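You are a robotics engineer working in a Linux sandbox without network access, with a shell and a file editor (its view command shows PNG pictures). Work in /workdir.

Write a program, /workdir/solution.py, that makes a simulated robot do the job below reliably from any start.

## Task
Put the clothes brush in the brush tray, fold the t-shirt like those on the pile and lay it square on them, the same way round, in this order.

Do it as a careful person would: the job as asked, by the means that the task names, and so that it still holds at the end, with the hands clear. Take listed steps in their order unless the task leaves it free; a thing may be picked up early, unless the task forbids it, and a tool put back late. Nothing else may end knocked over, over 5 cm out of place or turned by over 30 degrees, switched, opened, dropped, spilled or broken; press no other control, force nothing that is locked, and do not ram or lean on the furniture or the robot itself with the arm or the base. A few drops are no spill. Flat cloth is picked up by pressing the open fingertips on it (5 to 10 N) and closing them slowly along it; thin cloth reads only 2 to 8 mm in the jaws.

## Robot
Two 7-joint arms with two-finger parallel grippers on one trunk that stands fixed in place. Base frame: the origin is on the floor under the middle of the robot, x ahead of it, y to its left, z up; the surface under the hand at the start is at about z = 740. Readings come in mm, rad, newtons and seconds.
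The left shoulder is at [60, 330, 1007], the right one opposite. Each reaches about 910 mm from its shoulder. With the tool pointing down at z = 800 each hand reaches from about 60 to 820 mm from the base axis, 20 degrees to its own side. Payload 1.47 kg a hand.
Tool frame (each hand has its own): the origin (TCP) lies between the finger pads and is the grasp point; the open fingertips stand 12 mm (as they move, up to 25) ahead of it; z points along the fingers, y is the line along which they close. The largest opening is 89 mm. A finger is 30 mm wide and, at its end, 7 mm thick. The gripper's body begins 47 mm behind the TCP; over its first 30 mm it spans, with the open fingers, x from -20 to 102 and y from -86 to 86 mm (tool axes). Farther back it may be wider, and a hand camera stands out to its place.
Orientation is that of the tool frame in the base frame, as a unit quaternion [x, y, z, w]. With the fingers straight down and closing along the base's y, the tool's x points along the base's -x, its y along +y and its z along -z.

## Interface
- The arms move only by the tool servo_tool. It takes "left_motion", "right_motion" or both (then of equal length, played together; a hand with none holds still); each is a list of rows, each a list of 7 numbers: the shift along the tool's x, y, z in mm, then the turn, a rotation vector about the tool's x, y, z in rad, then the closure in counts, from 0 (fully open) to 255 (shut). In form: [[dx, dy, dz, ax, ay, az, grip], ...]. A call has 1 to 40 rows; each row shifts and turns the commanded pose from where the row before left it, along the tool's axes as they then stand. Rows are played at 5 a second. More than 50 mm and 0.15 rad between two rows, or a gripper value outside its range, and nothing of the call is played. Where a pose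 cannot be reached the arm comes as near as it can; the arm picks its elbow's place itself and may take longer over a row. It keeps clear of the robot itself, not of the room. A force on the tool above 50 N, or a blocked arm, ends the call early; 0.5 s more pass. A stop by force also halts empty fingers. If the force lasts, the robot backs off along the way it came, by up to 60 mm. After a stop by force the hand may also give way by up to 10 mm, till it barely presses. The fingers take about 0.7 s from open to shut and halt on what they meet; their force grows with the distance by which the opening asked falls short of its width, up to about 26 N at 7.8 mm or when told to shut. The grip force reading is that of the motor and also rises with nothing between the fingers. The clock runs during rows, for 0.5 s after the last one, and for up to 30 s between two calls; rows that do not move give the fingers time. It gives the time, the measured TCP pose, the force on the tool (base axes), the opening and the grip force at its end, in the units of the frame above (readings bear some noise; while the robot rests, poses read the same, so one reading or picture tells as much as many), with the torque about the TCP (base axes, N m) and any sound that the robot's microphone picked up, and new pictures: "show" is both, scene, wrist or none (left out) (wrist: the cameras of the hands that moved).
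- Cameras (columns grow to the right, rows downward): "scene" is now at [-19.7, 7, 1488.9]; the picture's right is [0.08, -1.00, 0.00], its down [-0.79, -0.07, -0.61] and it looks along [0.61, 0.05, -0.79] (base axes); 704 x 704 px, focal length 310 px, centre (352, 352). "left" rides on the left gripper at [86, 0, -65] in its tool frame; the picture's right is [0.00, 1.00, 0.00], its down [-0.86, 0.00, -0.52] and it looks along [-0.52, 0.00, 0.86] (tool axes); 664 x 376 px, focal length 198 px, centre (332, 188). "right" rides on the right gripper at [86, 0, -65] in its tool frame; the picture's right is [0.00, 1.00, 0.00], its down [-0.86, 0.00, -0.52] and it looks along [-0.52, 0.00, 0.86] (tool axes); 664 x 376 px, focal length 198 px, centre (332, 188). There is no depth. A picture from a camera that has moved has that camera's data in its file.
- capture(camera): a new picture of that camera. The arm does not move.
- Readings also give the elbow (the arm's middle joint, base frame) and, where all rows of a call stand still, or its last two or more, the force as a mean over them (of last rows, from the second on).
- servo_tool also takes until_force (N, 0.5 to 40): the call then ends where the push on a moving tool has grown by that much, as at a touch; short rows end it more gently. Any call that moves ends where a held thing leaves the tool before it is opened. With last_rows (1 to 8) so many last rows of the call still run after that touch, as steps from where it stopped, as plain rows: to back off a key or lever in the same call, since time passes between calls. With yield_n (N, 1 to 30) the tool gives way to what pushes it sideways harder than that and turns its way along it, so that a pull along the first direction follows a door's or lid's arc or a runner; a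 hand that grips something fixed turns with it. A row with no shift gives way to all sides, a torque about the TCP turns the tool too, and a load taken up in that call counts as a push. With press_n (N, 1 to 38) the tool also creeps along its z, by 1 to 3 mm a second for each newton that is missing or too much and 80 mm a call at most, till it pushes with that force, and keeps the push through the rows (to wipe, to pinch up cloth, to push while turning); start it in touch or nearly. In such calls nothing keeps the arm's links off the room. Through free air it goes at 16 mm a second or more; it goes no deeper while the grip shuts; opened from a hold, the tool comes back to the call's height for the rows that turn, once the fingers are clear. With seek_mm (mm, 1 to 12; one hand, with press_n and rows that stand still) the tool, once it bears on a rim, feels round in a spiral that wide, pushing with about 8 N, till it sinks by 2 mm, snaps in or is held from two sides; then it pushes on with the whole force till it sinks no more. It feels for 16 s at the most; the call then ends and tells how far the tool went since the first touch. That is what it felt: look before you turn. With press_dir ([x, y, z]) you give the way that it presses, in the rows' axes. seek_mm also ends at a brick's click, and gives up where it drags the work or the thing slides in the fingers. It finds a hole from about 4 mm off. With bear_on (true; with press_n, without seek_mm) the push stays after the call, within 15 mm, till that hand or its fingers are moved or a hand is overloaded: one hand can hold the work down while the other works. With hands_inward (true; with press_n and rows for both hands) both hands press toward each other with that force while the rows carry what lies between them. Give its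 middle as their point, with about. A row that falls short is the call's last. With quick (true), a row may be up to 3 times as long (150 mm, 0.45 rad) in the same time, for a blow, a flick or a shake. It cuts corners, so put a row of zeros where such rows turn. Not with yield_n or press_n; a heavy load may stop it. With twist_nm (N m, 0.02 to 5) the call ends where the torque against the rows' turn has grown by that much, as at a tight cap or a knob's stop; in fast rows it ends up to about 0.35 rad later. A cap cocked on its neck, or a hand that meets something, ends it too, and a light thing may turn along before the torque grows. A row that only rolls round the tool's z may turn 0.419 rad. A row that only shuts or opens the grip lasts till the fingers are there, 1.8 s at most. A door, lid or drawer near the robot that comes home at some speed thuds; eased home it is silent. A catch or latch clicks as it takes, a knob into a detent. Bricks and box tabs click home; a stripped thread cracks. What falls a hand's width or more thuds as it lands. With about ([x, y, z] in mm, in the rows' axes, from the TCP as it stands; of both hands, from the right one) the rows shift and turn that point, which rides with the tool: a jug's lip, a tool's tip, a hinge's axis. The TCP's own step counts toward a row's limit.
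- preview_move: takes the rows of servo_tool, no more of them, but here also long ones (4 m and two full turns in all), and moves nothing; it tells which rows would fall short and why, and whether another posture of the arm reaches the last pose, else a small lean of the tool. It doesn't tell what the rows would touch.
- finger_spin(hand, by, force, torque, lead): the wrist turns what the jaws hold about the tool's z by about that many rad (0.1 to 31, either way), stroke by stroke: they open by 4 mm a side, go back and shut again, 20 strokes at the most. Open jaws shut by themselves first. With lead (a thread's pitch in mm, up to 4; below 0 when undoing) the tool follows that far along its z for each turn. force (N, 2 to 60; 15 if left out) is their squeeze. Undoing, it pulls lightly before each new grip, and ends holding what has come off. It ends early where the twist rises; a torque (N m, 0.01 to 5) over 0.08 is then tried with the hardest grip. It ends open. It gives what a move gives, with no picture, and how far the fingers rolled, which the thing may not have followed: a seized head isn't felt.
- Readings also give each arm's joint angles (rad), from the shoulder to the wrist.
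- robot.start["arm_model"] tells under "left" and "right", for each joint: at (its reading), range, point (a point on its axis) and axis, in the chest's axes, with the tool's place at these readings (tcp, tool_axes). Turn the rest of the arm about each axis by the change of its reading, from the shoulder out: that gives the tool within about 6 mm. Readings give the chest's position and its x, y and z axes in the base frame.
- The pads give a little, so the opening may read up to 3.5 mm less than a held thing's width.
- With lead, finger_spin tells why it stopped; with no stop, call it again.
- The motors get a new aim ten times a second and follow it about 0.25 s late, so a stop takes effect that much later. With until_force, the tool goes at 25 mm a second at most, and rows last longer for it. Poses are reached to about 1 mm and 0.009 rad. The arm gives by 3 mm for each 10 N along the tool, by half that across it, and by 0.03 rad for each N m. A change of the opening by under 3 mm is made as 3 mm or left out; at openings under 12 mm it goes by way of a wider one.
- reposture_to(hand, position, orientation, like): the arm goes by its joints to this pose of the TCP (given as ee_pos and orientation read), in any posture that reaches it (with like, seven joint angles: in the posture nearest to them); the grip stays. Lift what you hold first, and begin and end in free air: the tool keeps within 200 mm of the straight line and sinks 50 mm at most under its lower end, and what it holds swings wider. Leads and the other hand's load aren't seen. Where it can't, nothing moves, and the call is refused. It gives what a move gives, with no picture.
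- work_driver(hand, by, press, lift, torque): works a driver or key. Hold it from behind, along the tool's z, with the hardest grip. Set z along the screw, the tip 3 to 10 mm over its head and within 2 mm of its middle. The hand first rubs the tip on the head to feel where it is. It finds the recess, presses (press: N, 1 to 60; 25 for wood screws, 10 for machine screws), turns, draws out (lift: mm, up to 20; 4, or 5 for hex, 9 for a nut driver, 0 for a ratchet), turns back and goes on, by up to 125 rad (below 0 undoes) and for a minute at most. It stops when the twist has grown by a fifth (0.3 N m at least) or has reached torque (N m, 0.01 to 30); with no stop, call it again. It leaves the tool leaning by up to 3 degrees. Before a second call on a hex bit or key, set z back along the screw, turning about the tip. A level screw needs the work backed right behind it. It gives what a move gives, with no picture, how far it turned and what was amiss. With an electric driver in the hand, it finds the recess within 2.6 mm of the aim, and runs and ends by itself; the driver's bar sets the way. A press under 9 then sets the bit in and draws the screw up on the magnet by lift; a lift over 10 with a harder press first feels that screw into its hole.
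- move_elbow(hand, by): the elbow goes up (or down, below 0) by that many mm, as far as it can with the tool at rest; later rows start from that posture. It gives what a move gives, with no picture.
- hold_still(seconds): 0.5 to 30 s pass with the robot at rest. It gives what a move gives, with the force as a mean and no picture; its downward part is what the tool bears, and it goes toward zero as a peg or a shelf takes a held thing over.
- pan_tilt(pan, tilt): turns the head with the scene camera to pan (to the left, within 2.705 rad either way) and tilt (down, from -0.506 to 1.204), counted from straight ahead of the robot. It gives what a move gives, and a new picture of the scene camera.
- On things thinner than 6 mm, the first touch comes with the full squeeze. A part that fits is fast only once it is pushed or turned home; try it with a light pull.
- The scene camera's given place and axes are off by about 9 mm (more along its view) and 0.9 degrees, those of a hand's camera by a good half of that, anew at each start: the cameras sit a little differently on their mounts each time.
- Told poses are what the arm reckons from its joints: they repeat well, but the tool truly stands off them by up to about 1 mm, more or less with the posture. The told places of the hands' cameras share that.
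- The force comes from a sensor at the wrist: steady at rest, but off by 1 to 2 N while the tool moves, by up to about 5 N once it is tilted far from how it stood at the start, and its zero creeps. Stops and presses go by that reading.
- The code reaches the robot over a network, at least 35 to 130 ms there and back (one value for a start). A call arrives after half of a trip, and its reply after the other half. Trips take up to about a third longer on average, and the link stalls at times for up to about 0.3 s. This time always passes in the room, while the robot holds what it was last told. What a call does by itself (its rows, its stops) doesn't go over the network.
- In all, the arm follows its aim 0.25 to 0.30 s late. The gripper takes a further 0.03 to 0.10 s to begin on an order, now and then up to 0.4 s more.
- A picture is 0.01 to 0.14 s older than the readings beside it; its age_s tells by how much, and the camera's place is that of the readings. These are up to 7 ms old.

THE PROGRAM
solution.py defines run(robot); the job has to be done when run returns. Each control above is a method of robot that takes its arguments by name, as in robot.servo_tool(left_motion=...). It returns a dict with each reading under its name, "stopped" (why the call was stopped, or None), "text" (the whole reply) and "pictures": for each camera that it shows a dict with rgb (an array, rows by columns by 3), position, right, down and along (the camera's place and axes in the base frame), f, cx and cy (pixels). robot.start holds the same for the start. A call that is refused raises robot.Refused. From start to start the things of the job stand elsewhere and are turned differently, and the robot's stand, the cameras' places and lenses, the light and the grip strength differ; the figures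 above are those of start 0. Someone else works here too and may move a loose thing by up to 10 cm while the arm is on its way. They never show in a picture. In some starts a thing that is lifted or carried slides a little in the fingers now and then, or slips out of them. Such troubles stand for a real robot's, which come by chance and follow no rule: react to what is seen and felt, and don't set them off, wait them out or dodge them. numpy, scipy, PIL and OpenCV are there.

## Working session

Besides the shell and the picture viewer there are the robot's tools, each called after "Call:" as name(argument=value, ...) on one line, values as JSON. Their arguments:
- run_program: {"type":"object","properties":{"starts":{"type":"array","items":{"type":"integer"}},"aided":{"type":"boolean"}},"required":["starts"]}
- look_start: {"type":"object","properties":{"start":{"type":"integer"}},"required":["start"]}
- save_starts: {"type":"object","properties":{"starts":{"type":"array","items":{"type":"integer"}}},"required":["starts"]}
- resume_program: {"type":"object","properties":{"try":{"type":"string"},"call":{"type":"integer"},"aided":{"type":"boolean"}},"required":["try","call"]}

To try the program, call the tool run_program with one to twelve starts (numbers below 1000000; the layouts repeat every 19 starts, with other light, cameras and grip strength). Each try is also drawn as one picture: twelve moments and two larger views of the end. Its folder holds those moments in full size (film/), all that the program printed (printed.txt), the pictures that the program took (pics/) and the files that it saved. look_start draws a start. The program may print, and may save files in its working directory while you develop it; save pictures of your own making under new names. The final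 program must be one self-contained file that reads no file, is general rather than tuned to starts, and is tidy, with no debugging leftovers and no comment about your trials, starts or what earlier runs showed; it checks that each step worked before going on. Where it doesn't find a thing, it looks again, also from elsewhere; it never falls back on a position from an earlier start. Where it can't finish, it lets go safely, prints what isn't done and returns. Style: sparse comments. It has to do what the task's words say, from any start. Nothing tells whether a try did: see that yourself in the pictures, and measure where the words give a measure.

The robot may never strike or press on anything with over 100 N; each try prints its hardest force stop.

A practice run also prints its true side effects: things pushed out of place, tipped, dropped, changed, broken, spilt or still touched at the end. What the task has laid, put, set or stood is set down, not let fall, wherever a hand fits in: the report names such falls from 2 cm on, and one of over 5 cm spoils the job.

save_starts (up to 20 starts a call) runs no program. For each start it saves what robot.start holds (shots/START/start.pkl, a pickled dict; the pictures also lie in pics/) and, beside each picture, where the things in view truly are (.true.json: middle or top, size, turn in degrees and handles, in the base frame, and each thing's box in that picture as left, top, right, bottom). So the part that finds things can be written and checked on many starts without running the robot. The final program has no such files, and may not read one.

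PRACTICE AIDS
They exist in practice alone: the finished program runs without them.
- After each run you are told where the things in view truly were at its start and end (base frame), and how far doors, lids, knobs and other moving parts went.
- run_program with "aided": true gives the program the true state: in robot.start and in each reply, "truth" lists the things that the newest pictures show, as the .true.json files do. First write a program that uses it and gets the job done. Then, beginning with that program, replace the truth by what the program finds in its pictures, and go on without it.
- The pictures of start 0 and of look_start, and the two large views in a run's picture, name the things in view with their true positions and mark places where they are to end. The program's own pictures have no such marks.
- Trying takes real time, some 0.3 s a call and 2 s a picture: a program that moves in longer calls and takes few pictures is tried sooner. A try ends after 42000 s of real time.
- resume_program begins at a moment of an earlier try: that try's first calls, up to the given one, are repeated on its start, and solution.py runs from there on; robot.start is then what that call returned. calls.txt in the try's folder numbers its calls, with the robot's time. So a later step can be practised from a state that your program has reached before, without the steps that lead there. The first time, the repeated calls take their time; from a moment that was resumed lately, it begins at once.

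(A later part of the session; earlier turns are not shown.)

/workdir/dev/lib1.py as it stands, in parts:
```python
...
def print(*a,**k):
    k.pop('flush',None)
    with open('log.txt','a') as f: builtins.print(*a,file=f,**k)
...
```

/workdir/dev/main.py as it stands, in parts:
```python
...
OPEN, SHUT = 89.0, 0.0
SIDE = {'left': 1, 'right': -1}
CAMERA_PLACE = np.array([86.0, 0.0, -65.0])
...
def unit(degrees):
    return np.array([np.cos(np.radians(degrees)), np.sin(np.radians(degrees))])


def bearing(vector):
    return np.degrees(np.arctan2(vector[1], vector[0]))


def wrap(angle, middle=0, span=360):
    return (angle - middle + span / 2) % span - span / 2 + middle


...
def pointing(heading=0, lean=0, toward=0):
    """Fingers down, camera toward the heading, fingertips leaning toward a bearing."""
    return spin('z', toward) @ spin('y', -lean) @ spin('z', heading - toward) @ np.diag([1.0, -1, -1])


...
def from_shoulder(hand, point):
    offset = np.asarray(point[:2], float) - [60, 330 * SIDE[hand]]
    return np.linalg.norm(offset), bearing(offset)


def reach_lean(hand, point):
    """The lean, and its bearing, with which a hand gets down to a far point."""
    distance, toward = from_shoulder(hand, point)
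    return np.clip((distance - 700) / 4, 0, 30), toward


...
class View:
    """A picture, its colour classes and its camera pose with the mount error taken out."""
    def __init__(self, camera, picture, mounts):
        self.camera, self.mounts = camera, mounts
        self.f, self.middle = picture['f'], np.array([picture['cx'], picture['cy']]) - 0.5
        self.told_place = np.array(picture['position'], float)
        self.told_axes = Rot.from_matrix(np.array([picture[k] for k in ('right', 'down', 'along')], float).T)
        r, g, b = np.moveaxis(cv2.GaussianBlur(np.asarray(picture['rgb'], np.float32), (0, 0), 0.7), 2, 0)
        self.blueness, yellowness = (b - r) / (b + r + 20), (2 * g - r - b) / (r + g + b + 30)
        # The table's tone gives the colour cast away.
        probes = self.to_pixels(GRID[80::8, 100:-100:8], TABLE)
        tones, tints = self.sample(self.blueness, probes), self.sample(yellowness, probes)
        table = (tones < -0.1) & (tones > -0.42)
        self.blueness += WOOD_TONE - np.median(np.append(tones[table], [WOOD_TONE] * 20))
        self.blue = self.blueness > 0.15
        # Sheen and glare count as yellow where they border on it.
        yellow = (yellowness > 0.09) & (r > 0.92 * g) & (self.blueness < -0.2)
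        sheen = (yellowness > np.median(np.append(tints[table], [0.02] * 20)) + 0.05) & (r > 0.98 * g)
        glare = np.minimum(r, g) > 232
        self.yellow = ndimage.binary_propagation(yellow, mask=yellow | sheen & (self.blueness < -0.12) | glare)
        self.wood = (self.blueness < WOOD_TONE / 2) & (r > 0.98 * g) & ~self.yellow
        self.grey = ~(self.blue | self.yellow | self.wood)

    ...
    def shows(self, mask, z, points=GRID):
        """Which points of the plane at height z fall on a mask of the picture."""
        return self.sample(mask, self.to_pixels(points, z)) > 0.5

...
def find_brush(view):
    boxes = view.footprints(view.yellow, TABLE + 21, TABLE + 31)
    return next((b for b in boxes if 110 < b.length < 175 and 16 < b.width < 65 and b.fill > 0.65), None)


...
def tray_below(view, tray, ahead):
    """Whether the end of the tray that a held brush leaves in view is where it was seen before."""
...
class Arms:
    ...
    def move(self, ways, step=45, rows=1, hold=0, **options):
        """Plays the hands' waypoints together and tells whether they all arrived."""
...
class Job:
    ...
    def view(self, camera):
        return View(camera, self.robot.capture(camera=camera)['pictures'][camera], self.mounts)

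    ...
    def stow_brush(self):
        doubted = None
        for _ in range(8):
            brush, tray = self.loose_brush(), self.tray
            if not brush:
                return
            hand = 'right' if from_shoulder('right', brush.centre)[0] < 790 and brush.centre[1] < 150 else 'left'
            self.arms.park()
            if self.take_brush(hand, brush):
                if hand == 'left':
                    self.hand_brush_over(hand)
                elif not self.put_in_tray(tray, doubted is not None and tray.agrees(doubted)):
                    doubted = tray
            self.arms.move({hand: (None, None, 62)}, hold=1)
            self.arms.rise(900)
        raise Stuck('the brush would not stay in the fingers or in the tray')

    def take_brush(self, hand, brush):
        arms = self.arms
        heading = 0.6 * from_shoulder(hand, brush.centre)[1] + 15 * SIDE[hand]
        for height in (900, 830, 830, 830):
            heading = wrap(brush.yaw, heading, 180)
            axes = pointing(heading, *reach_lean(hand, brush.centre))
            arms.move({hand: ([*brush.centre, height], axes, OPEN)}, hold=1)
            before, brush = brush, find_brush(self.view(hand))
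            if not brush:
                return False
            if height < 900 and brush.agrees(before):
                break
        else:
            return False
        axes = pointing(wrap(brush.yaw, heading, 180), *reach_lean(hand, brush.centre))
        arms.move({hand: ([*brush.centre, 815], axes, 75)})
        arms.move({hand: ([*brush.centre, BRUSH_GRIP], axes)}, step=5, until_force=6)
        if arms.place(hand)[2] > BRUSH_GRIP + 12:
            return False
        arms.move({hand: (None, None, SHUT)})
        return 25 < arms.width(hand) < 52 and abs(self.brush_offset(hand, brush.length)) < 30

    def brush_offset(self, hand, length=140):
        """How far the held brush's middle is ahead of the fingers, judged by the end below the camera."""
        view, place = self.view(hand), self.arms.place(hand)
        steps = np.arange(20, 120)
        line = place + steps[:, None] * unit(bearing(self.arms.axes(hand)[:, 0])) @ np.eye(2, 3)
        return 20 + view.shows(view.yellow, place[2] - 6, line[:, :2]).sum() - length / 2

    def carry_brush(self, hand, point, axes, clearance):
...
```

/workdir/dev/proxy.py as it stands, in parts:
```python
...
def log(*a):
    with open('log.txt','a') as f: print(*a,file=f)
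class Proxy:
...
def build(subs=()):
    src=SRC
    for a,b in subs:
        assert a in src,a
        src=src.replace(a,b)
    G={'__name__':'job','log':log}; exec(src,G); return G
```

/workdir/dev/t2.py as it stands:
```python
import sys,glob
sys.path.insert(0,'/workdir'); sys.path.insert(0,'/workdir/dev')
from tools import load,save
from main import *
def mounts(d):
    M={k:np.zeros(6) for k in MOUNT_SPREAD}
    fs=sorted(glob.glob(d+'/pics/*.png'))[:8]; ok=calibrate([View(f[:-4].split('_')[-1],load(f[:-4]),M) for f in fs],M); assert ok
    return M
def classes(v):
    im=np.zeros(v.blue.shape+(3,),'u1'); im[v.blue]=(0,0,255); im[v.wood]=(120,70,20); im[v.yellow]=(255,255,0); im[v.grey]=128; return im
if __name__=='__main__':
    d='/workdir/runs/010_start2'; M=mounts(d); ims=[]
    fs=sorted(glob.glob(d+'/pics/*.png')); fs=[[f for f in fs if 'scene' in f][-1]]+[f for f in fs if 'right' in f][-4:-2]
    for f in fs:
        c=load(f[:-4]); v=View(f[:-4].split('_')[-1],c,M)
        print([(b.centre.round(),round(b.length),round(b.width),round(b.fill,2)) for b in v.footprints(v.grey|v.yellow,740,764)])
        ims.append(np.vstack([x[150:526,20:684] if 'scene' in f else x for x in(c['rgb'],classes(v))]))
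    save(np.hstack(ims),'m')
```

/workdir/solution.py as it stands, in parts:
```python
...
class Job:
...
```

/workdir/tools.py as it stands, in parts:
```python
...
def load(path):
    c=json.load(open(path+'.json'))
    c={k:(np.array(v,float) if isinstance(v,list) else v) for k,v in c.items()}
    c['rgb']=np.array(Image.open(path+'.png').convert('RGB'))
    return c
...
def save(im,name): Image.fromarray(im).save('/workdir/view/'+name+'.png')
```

```bash
cd /workdir/dev; python - <<'E'
s=open('main.py').read()
old=s[s.index("        sheen = (yellowness >"):s.index("        self.wood = (self.blueness")]
new='''        pale = (yellowness > np.median(np.append(tints[table], [0.02] * 20)) + 0.05) & (r > 0.98 * g)
        sheen = ndimage.binary_erosion(pale & (self.blueness < -0.12), iterations=2)
        self.yellow = ndimage.binary_propagation(yellow, mask=yellow | sheen | (np.minimum(r, g) > 232))
'''
open('main.py','w').write(s.replace(old,new))
E
cat > b4.py <<'E'
from t2 import *
import main019 as old
ims=[]
for d,n in (('019_start201','128_left'),('013_start11','026_left'),('018_start114','050_right'),('018_start121','026_left')):
    d='/workdir/runs/'+d; M=mounts(d); c=load(d+'/pics/'+n); cam=n.split('_')[1]
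    ims.append(np.hstack([c['rgb'],classes(old.View(cam,c,M)),classes(View(cam,c,M))]))
save(cv2.resize(np.vstack(ims),None,fx=.75,fy=.75,interpolation=cv2.INTER_AREA),'m')
E
python b4.py; sed -n '120,140p' ../runs/019_start201/calls.txt | cut -c1-220; cat trayv.py | head -40
```

```text
from inter import *
import json
tiles=[]
for rs in sys.argv[1:]:
    run,s=rs.split(':'); d=f'/workdir/runs/{run}_start{s}'; M=mounts(d); N=named(d)
    k=[i for i,(n,f) in enumerate(N) if n.startswith('right view<put_in_tray')][0]
    f0=[f for n,f in N[:k] if n.startswith('scene') and 'loose_brush' in n][-2]
    tray=find_tray(View('scene',load(f0[:-4]),M))
    c=load(N[k][1][:-4]); v=View('right',c,M); ahead=wrap(tray.yaw,-90,180)
    def rim(margin):
        u, w = tray.length / 2 + margin, tray.width / 2 + margin
        end = [(u, k) for k in np.linspace(-40, 40, 9)]
        flanks = [[(k, s * w) for k in np.linspace(30, 80, 9)] for s in (1, -1)]
        return np.array([end, *flanks]) @ [unit(ahead), unit(ahead + 90)] + tray.centre
    im=c['rgb'].copy(); g=im.copy(); g[v.grey]=(255,0,255)
    for m,col in((-8,(0,255,0)),(7,(255,0,0))):
        for p in v.to_pixels(rim(m),RIM).reshape(-1,2):
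            for x in(im,g): cv2.circle(x,tuple(np.round(p).astype(int).tolist()),2,col,-1)
    print(s,tray.centre,tray.yaw,tray.length,tray.width,tray_below(v,tray,ahead),v.shows(v.grey,RIM,rim(-8)).mean(1),v.shows(v.grey,RIM,rim(7)).mean(1))
    tiles.append(np.hstack([im,g]))
save(np.vstack(tiles[:4]),'m')
```

View /workdir/view/m.png

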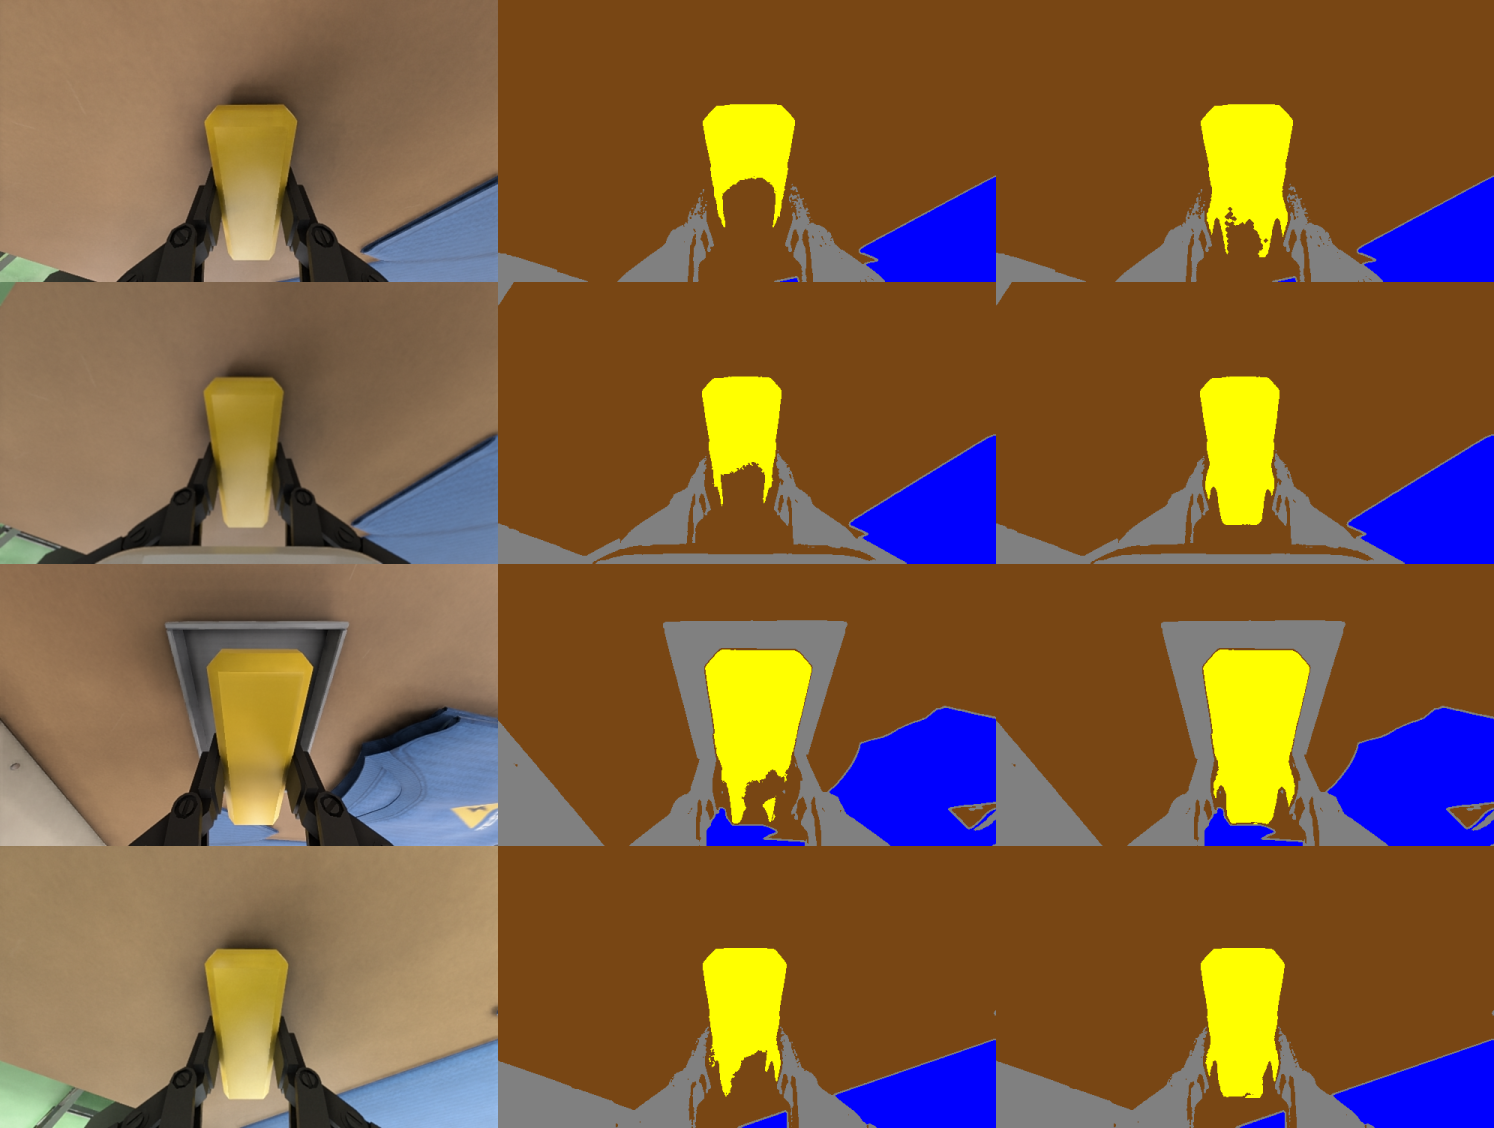

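```bash
cd /workdir/dev; wc -l ../runs/019_start201/calls.txt; tail -n 28 ../runs/019_start201/calls.txt | cut -c1-200; ls ../runs/019_start201/pics | grep png | tail -8 | tr '\n' ' '; cat ../runs/019_start201/printed.txt; echo; sed -n 15,60p ../runs/019_start205/calls.txt | cut -c1-160
```

```text
118 ../runs/019_start201/calls.txt
91 86.7 s servo_tool
92 86.8 s capture
93 87.7 s servo_tool
94 89.6 s servo_tool
95 89.7 s capture
96 91.0 s servo_tool
97 91.0 s capture
98 92.1 s servo_tool
99 92.1 s capture
100 93.4 s servo_tool
101 94.4 s servo_tool
102 96.2 s servo_tool
103 96.3 s capture
104 97.2 s servo_tool
105 97.2 s capture
106 98.2 s servo_tool
107 100.3 s servo_tool
108 100.3 s capture
109 101.8 s servo_tool
110 101.8 s capture
111 102.7 s servo_tool
112 105.1 s servo_tool
113 106.3 s servo_tool
114 106.4 s capture
115 108.2 s servo_tool
116 109.8 s servo_tool
117 111.0 s servo_tool
118 112.9 s servo_tool
107_left.png 109_left.png 112_left.png 116_scene.png 118_scene.png 121_left.png 123_left.png 128_left.png Stopped: the brush would not stay in the fingers or in the tray. Not done: put the brush in the tray, fold the shirt, lay the shirt on the pile, see that the brush is still in the tray.

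15 18.8 s servo_tool
16 20.8 s servo_tool
17 20.9 s capture
18 22.2 s servo_tool
19 22.4 s capture
20 23.9 s servo_tool
21 26.2 s servo_tool
22 28.0 s servo_tool
23 28.1 s capture
24 29.7 s servo_tool
25 31.4 s servo_tool
26 32.8 s servo_tool
27 34.7 s servo_tool
28 34.8 s capture
29 35.8 s servo_tool
30 35.9 s capture
31 36.9 s servo_tool
32 38.9 s servo_tool
33 39.0 s capture
34 40.4 s servo_tool
35 40.5 s capture
36 41.4 s servo_tool
37 44.0 s servo_tool
38 45.8 s servo_tool
39 45.9 s capture
40 52.0 s servo_tool
41 54.2 s servo_tool
42 55.4 s servo_tool
43 56.7 s servo_tool
44 61.0 s servo_tool
45 61.1 s capture
46 63.0 s servo_tool
47 63.1 s capture
48 64.0 s servo_tool
49 67.8 s servo_tool
50 68.0 s capture
51 69.4 s servo_tool
52 69.5 s capture
53 71.0 s servo_tool
54 73.5 s servo_tool
55 74.7 s servo_tool
56 74.9 s capture
57 79.3 s servo_tool
58 79.4 s capture
59 79.5 s capture
60 80.8 s servo_tool
```

```bash
cd /workdir/dev; python - <<'E'
s=open('main.py').read()
old=s[s.index("        heading = 0.6 * from_shoulder(hand, brush.centre)"):s.index("        axes = pointing(wrap(brush.yaw, heading, 180), *reach_lean(hand, brush.centre))")]
new='''        heading, sightings = 0.6 * from_shoulder(hand, brush.centre)[1] + 15 * SIDE[hand], []
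        for height in (900, 830, 860, 900):
            heading = wrap(brush.yaw, heading, 180)
            axes = pointing(heading, *reach_lean(hand, brush.centre))
            arms.move({hand: ([*brush.centre, height], axes, OPEN)}, hold=1)
            found = find_brush(self.view(hand))
            if found:
                brush = found
                if any(map(brush.agrees, sightings)):
                    break
                sightings.append(brush)
        else:
            return False
'''
s=s.replace(old,new)
s=s.replace("        return 20 + view.shows(view.yellow, place[2] - 6, line[:, :2]).sum() - length / 2\n",
            "        return steps[view.shows(view.yellow, place[2] - 6, line[:, :2])].max(initial=0) + 1 - length / 2\n")
s=s.replace("        doubted = None\n        for _ in range(8):","        doubted = None\n        for _ in range(10):")
s=s.replace("16 < b.width < 65 and b.fill > 0.65","16 < b.width < 70 and b.fill > 0.65")
open('main.py','w').write(s)
E
diff main019.py main.py
cat > b3.py <<'E'
import sys,glob
sys.path.insert(0,'/workdir'); sys.path.insert(0,'/workdir/dev')
from t2 import *
import main019 as old
from multiprocessing import Pool
cv2.setNumThreads(1)
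def desc(b): return None if not b else (b.centre.round().tolist(),round(b.yaw),round(b.length),round(b.width))
def diff(a,b,tol):
    if not a and not b: return False
    if not a or not b: return True
    return np.linalg.norm(a.centre-b.centre)>tol or abs(a.length-b.length)>2*tol+1 or abs(a.width-b.width)>2*tol+1 or abs(wrap(a.yaw-b.yaw,0,180))>2.5
def one(d):
    try: M=mounts(d)
    except Exception as e: return d,['nocal'],0
    out=[]; fs=sorted(glob.glob(d+'/pics/*.png')); n=0; tray=None
    for f in fs[7:28]+fs[-3:]:
        cam=f[:-4].split('_')[-1]; c=load(f[:-4]); v=View(cam,c,M); o=old.View(cam,c,M); n+=1; z=c['position'][2]
        if z>892 and (cam=='scene' or int(f.split('/')[-1][:3])<95 or z>1100):
            for name,fn,fo,tol in (('brush',find_brush,old.find_brush,3),('tray',find_tray,old.find_tray,3),('pile',find_pile,old.find_pile,2)):
                if name!='brush' and z<1100: continue
                a,b=fo(o),fn(v)
                if name=='tray' and b and cam=='scene': tray=b
                if diff(a,b,tol): out.append((f[-14:],round(z),name,desc(a),desc(b)))
        elif z<892 and int(f.split('/')[-1][:3])<95:
            R=Rot.from_matrix(np.array([c[k] for k in('right','down','along')]).T).as_matrix()
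            T=R@np.linalg.inv(np.array([[0,1,0],[-.857,0,-.515],[-.515,0,.857]]).T)
            place=np.array(c['position'])-T@CAMERA_PLACE; steps=np.arange(20,120)
            line=place[:2]+steps[:,None]*unit(bearing(T[:,0]))
            a=20+o.shows(o.yellow,place[2]-6,line).sum()-70; b=steps[v.shows(v.yellow,place[2]-6,line)].max(initial=0)+1-70
            if abs(a-b)>2: out.append((f[-14:],round(z),'offset',a,b))
            if z>870 and tray and np.linalg.norm(place[:2]-tray.centre)<40:
                h=wrap(tray.yaw,-90,180); a,b=old.tray_below(o,tray,h),tray_below(v,tray,h)
                if a!=b or not b: out.append((f[-14:],round(z),'below',a,b))
    return d,out,n
if __name__=='__main__':
    tot=0
    for d,out,n in Pool(2).imap(one,sorted(glob.glob('/workdir/runs/01[689]_start*'))):
        tot+=n
        for o in out: print(d[14:],o,flush=True)
    print(tot)
E
export OMP_NUM_THREADS=1 OPENBLAS_NUM_THREADS=1; time timeout 560 python b3.py > b3.out; wc -l b3.out; head -70 b3.out
```

```text
171c171
<         self.blueness = (b - r) / (b + r + 20)
---
>         self.blueness, yellowness = (b - r) / (b + r + 20), (2 * g - r - b) / (r + g + b + 30)
173,174c173,176
<         tones = self.sample(self.blueness, self.to_pixels(GRID[80::8, 100:-100:8], TABLE))
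<         self.blueness += WOOD_TONE - np.median(np.append(tones[(tones < -0.1) & (tones > -0.42)], [WOOD_TONE] * 20))
---
>         probes = self.to_pixels(GRID[80::8, 100:-100:8], TABLE)
>         tones, tints = self.sample(self.blueness, probes), self.sample(yellowness, probes)
>         table = (tones < -0.1) & (tones > -0.42)
>         self.blueness += WOOD_TONE - np.median(np.append(tones[table], [WOOD_TONE] * 20))
176,178c178,182
<         yellow = ((2 * g - r - b) / (r + g + b + 30) > 0.09) & (r > 0.92 * g) & (self.blueness < -0.2)
<         glare = np.minimum(r, g) > 232
<         self.yellow = ndimage.binary_propagation(yellow, mask=yellow | glare)
---
>         # Sheen and glare count as yellow where they border on it.
>         yellow = (yellowness > 0.09) & (r > 0.92 * g) & (self.blueness < -0.2)
>         pale = (yellowness > np.median(np.append(tints[table], [0.02] * 20)) + 0.05) & (r > 0.98 * g)
>         sheen = ndimage.binary_erosion(pale & (self.blueness < -0.12), iterations=2)
>         self.yellow = ndimage.binary_propagation(yellow, mask=yellow | sheen | (np.minimum(r, g) > 232))
291c295
<     return next((b for b in boxes if 110 < b.length < 175 and 16 < b.width < 65 and b.fill > 0.65), None)
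---
>     return next((b for b in boxes if 110 < b.length < 175 and 16 < b.width < 70 and b.fill > 0.65), None)
480c484
<         for _ in range(8):
---
>         for _ in range(10):
497,498c501,502
<         heading = 0.6 * from_shoulder(hand, brush.centre)[1] + 15 * SIDE[hand]
<         for height in (900, 830, 830, 830):
---
>         heading, sightings = 0.6 * from_shoulder(hand, brush.centre)[1] + 15 * SIDE[hand], []
>         for height in (900, 830, 860, 900):
502,506c506,511
<             before, brush = brush, find_brush(self.view(hand))
<             if not brush:
<                 return False
<             if height < 900 and brush.agrees(before):
<                 break
---
>             found = find_brush(self.view(hand))
>             if found:
>                 brush = found
>                 if any(map(brush.agrees, sightings)):
>                     break
>                 sightings.append(brush)
522c527
<         return 20 + view.shows(view.yellow, place[2] - 6, line[:, :2]).sum() - length / 2
---
>         return steps[view.shows(view.yellow, place[2] - 6, line[:, :2])].max(initial=0) + 1 - length / 2
36 b3.out
016_start101 ('s/078_left.png', 873, 'offset', np.int64(-50), np.int64(-69))
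016_start102 ('s/077_left.png', 874, 'offset', np.int64(-50), np.int64(-69))
016_start104 ('s/077_left.png', 873, 'offset', np.int64(-50), np.int64(-69))
016_start105 ('s/079_left.png', 873, 'offset', np.int64(-50), np.int64(-69))
016_start106 ('s/077_left.png', 874, 'offset', np.int64(-50), np.int64(-69))
016_start107 ('s/077_left.png', 872, 'offset', np.int64(-50), np.int64(-69))
016_start110 ('s/077_left.png', 872, 'offset', np.int64(-50), np.int64(-69))
016_start111 ('s/077_left.png', 874, 'offset', np.int64(-50), np.int64(-69))
018_start112 ('s/077_left.png', 872, 'offset', np.int64(-50), np.int64(-69))
018_start113 ('s/077_left.png', 873, 'offset', np.int64(-50), np.int64(-69))
018_start114 ('s/077_left.png', 872, 'offset', np.int64(-50), np.int64(-69))
018_start116 ('s/077_left.png', 871, 'offset', np.int64(-50), np.int64(-69))
018_start117 ('s/077_left.png', 874, 'offset', np.int64(-50), np.int64(-69))
018_start118 ('s/077_left.png', 872, 'offset', np.int64(-50), np.int64(-69))
018_start119 ('s/077_left.png', 873, 'offset', np.int64(-50), np.int64(-69))
018_start120 ('s/078_left.png', 872, 'offset', np.int64(-50), np.int64(-69))
018_start121 ('s/077_left.png', 873, 'offset', np.int64(-50), np.int64(-69))
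018_start124 ('s/077_left.png', 872, 'offset', np.int64(-50), np.int64(-69))
018_start128 ('s/077_left.png', 873, 'offset', np.int64(-50), np.int64(-69))
019_start200 ('s/079_left.png', 872, 'offset', np.int64(-50), np.int64(-69))
019_start201 ('s/021_left.png', 895, 'brush', ([548.0, 552.0], 59, 115, 43), ([543.0, 543.0], 59, 135, 43))
019_start201 ('s/024_left.png', 894, 'brush', None, ([543.0, 543.0], 59, 135, 42))
019_start201 ('s/036_left.png', 894, 'brush', ([548.0, 552.0], 59, 115, 42), ([543.0, 543.0], 59, 135, 42))
019_start201 ('s/039_left.png', 896, 'brush', None, ([543.0, 543.0], 59, 135, 43))
019_start201 ('s/050_left.png', 896, 'brush', ([547.0, 550.0], 59, 119, 43), ([542.0, 543.0], 59, 136, 43))
019_start201 ('s/053_left.png', 895, 'brush', None, ([543.0, 543.0], 58, 136, 43))
019_start201 ('s/066_left.png', 896, 'brush', ([547.0, 550.0], 59, 117, 43), ([543.0, 543.0], 59, 135, 43))
019_start201 ('s/068_left.png', 895, 'brush', None, ([543.0, 543.0], 59, 135, 42))
019_start202 ('s/078_left.png', 872, 'offset', np.int64(-50), np.int64(-69))
019_start203 ('s/077_left.png', 873, 'offset', np.int64(-50), np.int64(-69))
019_start204 ('s/077_left.png', 874, 'offset', np.int64(-50), np.int64(-69))
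019_start206 ('s/078_left.png', 874, 'offset', np.int64(-50), np.int64(-69))
019_start208 ('s/077_left.png', 873, 'offset', np.int64(-50), np.int64(-69))
019_start209 ('s/078_left.png', 872, 'offset', np.int64(-50), np.int64(-69))
019_start211 ('s/077_left.png', 872, 'offset', np.int64(-50), np.int64(-69))
864
real	3m22.390s
user	6m10.333s
sys	0m25.908s
```

```bash
cd /workdir/dev; cat mk.py; echo ------; cat f5.py | cut -c1-200
```

```text
import sys
src=open('/workdir/dev/main.py').read(); assert "'''" not in src
open('/workdir/solution.py','w').write("SRC=r'''"+src+"'''\n"+open('/workdir/dev/proxy.py').read()+open('/workdir/dev/'+sys.argv[1]).read())
------
STARTS={346.6: 112, 265.8: 113, 343.9: 114, 326.1: 115, 272.9: 116, 304.1: 117, 277.0: 118, 354.6: 119, 355.2: 120, 338.0: 121, 351.1: 124, 287.1: 128}

def V(inset,depth,hem): return [("= 45.0, 55.0",f"= {depth}, {inset}"),("32, 35, 4.7",f"32, {hem}, 4.7")]
PIC=[("outward, 0, 0)]), step=35)","outward, 0, 0)]), step=35); self.view('scene')"),("/ 2]), hold=3)","/ 2]), hold=3); self.view('scene')"),
("""for f in np.linspace(1, 0, 15)[1:]]))""","""for f in np.linspace(1, 0, 15)[1:]])); self.view('scene')""")]
VAR={112:(54,45,35),113:(54,45,46),114:(54,49,35),115:(54,49,46),116:(62,45,35),117:(62,45,46),118:(62,49,35),119:(62,49,46),120:(54,49,46),121:(62,45,46),124:(62,49,35),128:(54,45,46)}
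def side_views(G,job):
    a=job.arms
    if job.pile is None: return
    a.home(); job.view('scene'); c=job.pile.centre
    for hand,s in (('right',-1),('left',1)):
        R=G['pointing'](90*s,30,-90*s); P=np.r_[c+[0,s*330],890]-R@G['CAMERA_PLACE']
        a.move({hand:[(P+[0,0,80],R),(P,)]},hold=1); job.view(hand); a.shift([hand],[0,0,100])
    a.home()
def run(robot):
    S=STARTS[round(robot.start['pictures']['scene']['f'],1)]; G=build(V(*VAR[S])+PIC); jobs=[]; Job=G['Job']
    class J(Job):
        def __init__(s,r): Job.__init__(s,r); jobs.append(s)
    G['Job']=J; G['run'](Proxy(robot)); side_views(G,jobs[0])
```

```bash
cd /workdir/dev; cat proxy.py | cut -c1-220; python - <<'E'
import json,glob
for s in (200,202,203,204,206):
    f=sorted(glob.glob(f'/workdir/runs/019_start{s}/pics/*scene.json'))[0]; print(s,json.load(open(f)).get('f'), f)
E
```

```text
import time,sys,traceback
import numpy as np
STARTS= {309.9: 0, 287.7: 1, 346.1: 2, 361.0: 3, 336.2: 4, 341.5: 5, 295.0: 6, 361.1: 7, 315.6: 8, 358.1: 9, 346.9: 10, 343.0: 11, 302.1: 12, 309.7: 13, 279.0: 14, 301.6: 15, 338.1: 16, 316.1: 17, 365.5: 18}
def log(*a):
    with open('log.txt','a') as f: print(*a,file=f)
class Proxy:
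    def __init__(s,r): s.r=r; s.start=r.start; s.Refused=r.Refused; s.n=0; s.t0=time.time()
    def __getattr__(s,name):
        def call(**k):
            s.n+=1; fr=sys._getframe(1); st=[]
            while fr and len(st)<6:
                if fr.f_code.co_name not in('move','must','run','<module>','<dictcomp>','<listcomp>','carry','shift'): st.append(fr.f_code.co_name)
                fr=fr.f_back
            try: o=getattr(s.r,name)(**k)
            except s.Refused as e: log(s.n,name,'REFUSED',e); raise
            hs=[h for h in('left','right') if h+'_motion' in k or k.get('hand')==h]
            log(f"#{s.n} [{time.time()-s.t0:.0f}s clk {o.get('clock')}] {name} {k.get('camera','')} {'<'.join(st[:3])}",*[f"\n    {h} p={o[h+'_ee_pos']} F={o[h+'_wrist_force']} w={o[h+'_grip_width']} q={np.round(o[h+'_jo
            extra=[l for l in o['text'].split('\n') if not l.startswith(('left_','right_','clock','chest','head','stops so far')) and 'joints allow' not in l]
            if extra and name!='capture': log('    TEXT',extra)
            for t in o.get('truth',[]):
                if k.get('camera')=='scene' and ('shirt' in t['name']): log('    TRUTH',{a:b for a,b in t.items() if a!='box'})
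            return o
        return call
def build(subs=()):
    src=SRC
    for a,b in subs:
        assert a in src,a
        src=src.replace(a,b)
    G={'__name__':'job','log':log}; exec(src,G); return G
200 270.9 /workdir/runs/019_start200/pics/000_scene.json
202 315.3 /workdir/runs/019_start202/pics/000_scene.json
203 312.8 /workdir/runs/019_start203/pics/000_scene.json
204 349.9 /workdir/runs/019_start204/pics/000_scene.json
206 293.7 /workdir/runs/019_start206/pics/000_scene.json
```

```bash
cd /workdir/dev; cat > f6.py <<'E'
# practice harness: one hand lets the cloth go for a moment in the middle of a carry, to exercise the recovery
STARTS={270.9:('fold_side',2,'right',.5),315.3:('bring_hem_up',1,'left',.6),312.8:('lay_on_pile',1,'right',.4),349.9:('fold_side',3,'left',.4),293.7:('lay_on_pile',2,'left',.5)}
def run(robot):
    case=STARTS.get(round(robot.start['pictures']['scene']['f'],1)); G=build(); Job=G['Job']; P=Proxy(robot); count=[0]
    class J(Job):
        def carry(s,ways,**o):
            if case and sys._getframe(1).f_code.co_name==case[0]:
                count[0]+=1
                if count[0]==case[1]:
                    real=s.arms.robot
                    class Once:
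                        Refused=real.Refused
                        def servo_tool(_,**k):
                            s.arms.robot=real; n=max(1,int(len(k['left_motion'])*case[3]))
                            m={h:k[h+'_motion'][:n]+[[0]*6+[200 if h==case[2] else 255]]*4+[[0]*6+[255]]*5 for h in('left','right')}
                            r=dict(real.servo_tool(left_motion=m['left'],right_motion=m['right']))
                            log('    DROPPED',case); real.capture(camera='scene'); r['stopped']='left the tool'; return r
                    s.arms.robot=Once()
            return Job.carry(s,ways,**o)
    G['Job']=J
    try: G['run'](P)
    except Exception: traceback.print_exc(file=sys.stdout)
E
python mk.py f6.py; python -c "
import ast;ast.parse(open('/workdir/solution.py').read())"
```

```text
(no output)
```

Call:
run_program(starts=[201,200,202,203,204,206], aided=true)

```text
start 201: the program ran to its end; ended at 305 s after 149 calls; force stops 0; side effects: none; picture: runs/020_start201/film.png
truly, at the start (base frame, mm): clothes brush middle [540.0, 541.0, 756.0], turned -121.0 degrees; brush tray top [697.0, -428.0, 744.0], turned -75.0 degrees; blue t-shirt middle [565.0, 70.0, 742.0], its own corners (two of the hem, then the upper outer ends) [[198.0, -179.0, 742.0], [198.0, 319.0, 742.0], [748.0, 432.0, 741.0], [747.0, -292.0, 741.0]], the middle of its top edge [878.0, 70.0, 742.0], 100% lying open; folded blue t-shirt middle [391.0, -422.0, 769.0], turned -89.0 degrees; folded blue t-shirt middle [397.0, -418.0, 749.0], turned -91.0 degrees
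truly, at the end (base frame, mm): clothes brush middle [697.0, -427.0, 760.0], turned 105.0 degrees; brush tray top [697.0, -428.0, 744.0], turned -75.0 degrees; blue t-shirt middle [376.0, -422.0, 796.0], its own corners (two of the hem, then the upper outer ends) [[480.0, -371.0, 782.0], [492.0, -477.0, 791.0], [458.0, -397.0, 792.0], [475.0, -422.0, 802.0]], the middle of its top edge [568.0, -430.0, 781.0], 29% lying open; folded blue t-shirt middle [391.0, -422.0, 769.0], turned -89.0 degrees; folded blue t-shirt middle [397.0, -418.0, 749.0], turned -91.0 degrees
Edges beyond those of the pile (collar, fold, left, right): 12, 7, -4, 1 mm
Done: the brush is in the tray and the folded shirt lies on the pile.

start 200: the program ran to its end; ended at 319 s after 156 calls; force stops 0; side effects: none; picture: runs/020_start200/film.png
truly, at the start (base frame, mm): clothes brush middle [487.0, 500.0, 756.0], turned -23.0 degrees; brush tray top [684.0, -395.0, 744.0], turned -82.0 degrees; blue t-shirt middle [565.0, 120.0, 742.0], its own corners (two of the hem, then the upper outer ends) [[198.0, -129.0, 742.0], [198.0, 369.0, 742.0], [748.0, 482.0, 741.0], [747.0, -242.0, 741.0]], the middle of its top edge [878.0, 120.0, 742.0], 100% lying open; folded blue t-shirt middle [391.0, -372.0, 769.0], turned -89.0 degrees; folded blue t-shirt middle [397.0, -368.0, 749.0], turned -91.0 degrees
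truly, at the end (base frame, mm): clothes brush middle [684.0, -396.0, 760.0], turned -83.0 degrees; brush tray top [684.0, -395.0, 744.0], turned -82.0 degrees; blue t-shirt middle [371.0, -377.0, 792.0], its own corners (two of the hem, then the upper outer ends) [[482.0, -226.0, 795.0], [519.0, -477.0, 786.0], [472.0, -376.0, 785.0], [422.0, -287.0, 803.0]], the middle of its top edge [564.0, -382.0, 781.0], 32% lying open; folded blue t-shirt middle [391.0, -372.0, 769.0], turned -89.0 degrees; folded blue t-shirt middle [397.0, -368.0, 749.0], turned -91.0 degrees
Edges beyond those of the pile (collar, fold, left, right): 5, 10, 16, 24 mm
Done: the brush is in the tray and the folded shirt lies on the pile.

start 202: the program ran to its end; ended at 225 s after 124 calls; force stops 0; side effects: lab tee is still touched; picture: runs/020_start202/film.png
truly, at the start (base frame, mm): clothes brush middle [476.0, 477.0, 756.0], turned -1.0 degrees; brush tray top [757.0, -384.0, 744.0], turned -75.0 degrees; blue t-shirt middle [565.0, 170.0, 742.0], its own corners (two of the hem, then the upper outer ends) [[198.0, -79.0, 742.0], [198.0, 419.0, 742.0], [748.0, 532.0, 741.0], [747.0, -192.0, 741.0]], the middle of its top edge [878.0, 170.0, 742.0], 100% lying open; folded blue t-shirt middle [391.0, -322.0, 769.0], turned -89.0 degrees; folded blue t-shirt middle [397.0, -318.0, 749.0], turned -91.0 degrees
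truly, at the end (base frame, mm): clothes brush middle [759.0, -383.0, 760.0], turned -75.0 degrees; brush tray top [757.0, -384.0, 744.0], turned -75.0 degrees; blue t-shirt middle [468.0, 4.0, 747.0], its own corners (two of the hem, then the upper outer ends) [[129.0, -26.0, 754.0], [187.0, 94.0, 757.0], [641.0, -56.0, 758.0], [648.0, 49.0, 760.0]], the middle of its top edge [772.0, 18.0, 742.0], 46% lying open; folded blue t-shirt middle [391.0, -322.0, 769.0], turned -89.0 degrees; folded blue t-shirt middle [397.0, -318.0, 749.0], turned -91.0 degrees
Stopped: the shirt is not folded to the length of the pile. Not done: fold the shirt, lay the shirt on the pile, see that the brush is still in the tray.

start 203: the program ran to its end; ended at 295 s after 139 calls; force stops 0; side effects: none; picture: runs/020_start203/film.png
truly, at the start (base frame, mm): clothes brush middle [338.0, 502.0, 756.0], turned 176.0 degrees; brush tray top [708.0, -484.0, 744.0], turned -84.0 degrees; blue t-shirt middle [565.0, 70.0, 742.0], its own corners (two of the hem, then the upper outer ends) [[198.0, -179.0, 742.0], [198.0, 319.0, 742.0], [748.0, 432.0, 741.0], [747.0, -292.0, 741.0]], the middle of its top edge [878.0, 70.0, 742.0], 100% lying open; folded blue t-shirt middle [391.0, -422.0, 769.0], turned -89.0 degrees; folded blue t-shirt middle [397.0, -418.0, 749.0], turned -91.0 degrees; brush tray middle [708.0, -484.0, 752.0], turned -84.0 degrees
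truly, at the end (base frame, mm): clothes brush middle [710.0, -484.0, 760.0], turned 96.0 degrees; brush tray top [708.0, -484.0, 744.0], turned -84.0 degrees; blue t-shirt middle [433.0, 87.0, 754.0], its own corners (two of the hem, then the upper outer ends) [[332.0, 192.0, 747.0], [297.0, 130.0, 743.0], [437.0, 169.0, 749.0], [361.0, 42.0, 746.0]], the middle of its top edge [289.0, 170.0, 742.0], 23% lying open; folded blue t-shirt middle [391.0, -422.0, 769.0], turned -89.0 degrees; folded blue t-shirt middle [397.0, -418.0, 749.0], turned -91.0 degrees
Stopped: left the tool. Not done: lay the shirt on the pile, see that the brush is still in the tray.

start 204: the program ran to its end; ended at 243 s after 125 calls; force stops 0; side effects: none; picture: runs/020_start204/film.png
truly, at the start (base frame, mm): clothes brush middle [353.0, 587.0, 756.0], turned 2.0 degrees; brush tray top [742.0, -323.0, 744.0], turned -114.0 degrees; blue t-shirt middle [565.0, 220.0, 742.0], its own corners (two of the hem, then the upper outer ends) [[198.0, -29.0, 742.0], [198.0, 469.0, 742.0], [748.0, 582.0, 741.0], [747.0, -142.0, 741.0]], the middle of its top edge [878.0, 220.0, 742.0], 100% lying open; folded blue t-shirt middle [388.0, -267.0, 769.0], turned -89.0 degrees; folded blue t-shirt middle [393.0, -264.0, 749.0], turned -92.0 degrees; brush tray middle [742.0, -323.0, 752.0], turned -114.0 degrees
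truly, at the end (base frame, mm): clothes brush middle [742.0, -324.0, 760.0], turned -115.0 degrees; brush tray top [742.0, -323.0, 744.0], turned -114.0 degrees; blue t-shirt middle [414.0, 56.0, 752.0], its own corners (two of the hem, then the upper outer ends) [[240.0, 39.0, 779.0], [221.0, 114.0, 787.0], [499.0, -27.0, 778.0], [586.0, 86.0, 758.0]], the middle of its top edge [701.0, 62.0, 742.0], 38% lying open; folded blue t-shirt middle [388.0, -267.0, 769.0], turned -89.0 degrees; folded blue t-shirt middle [393.0, -264.0, 749.0], turned -92.0 degrees
Stopped: the collar was not seen. Not done: fold the shirt, lay the shirt on the pile, see that the brush is still in the tray.

start 206: the program ran to its end; ended at 316 s after 155 calls; force stops 0; side effects: none; picture: runs/020_start206/film.png
truly, at the start (base frame, mm): clothes brush middle [539.0, 575.0, 756.0], turned 21.0 degrees; brush tray top [721.0, -397.0, 744.0], turned -83.0 degrees; blue t-shirt middle [565.0, 170.0, 742.0], its own corners (two of the hem, then the upper outer ends) [[198.0, -79.0, 742.0], [198.0, 419.0, 742.0], [748.0, 532.0, 741.0], [747.0, -192.0, 741.0]], the middle of its top edge [878.0, 170.0, 742.0], 100% lying open; folded blue t-shirt middle [391.0, -322.0, 769.0], turned -89.0 degrees; folded blue t-shirt middle [397.0, -318.0, 749.0], turned -91.0 degrees
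truly, at the end (base frame, mm): clothes brush middle [723.0, -399.0, 760.0], turned -82.0 degrees; brush tray top [721.0, -397.0, 744.0], turned -83.0 degrees; blue t-shirt middle [526.0, -127.0, 777.0], its own corners (two of the hem, then the upper outer ends) [[475.0, -87.0, 742.0], [509.0, -209.0, 800.0], [483.0, -148.0, 775.0], [463.0, -167.0, 741.0]], the middle of its top edge [547.0, -231.0, 781.0], 12% lying open; folded blue t-shirt middle [392.0, -325.0, 769.0], turned -91.0 degrees; folded blue t-shirt middle [397.0, -322.0, 749.0], turned -93.0 degrees
Stopped: the pile was not found. Not done: lay the shirt on the pile, see that the brush is still in the tray.
```

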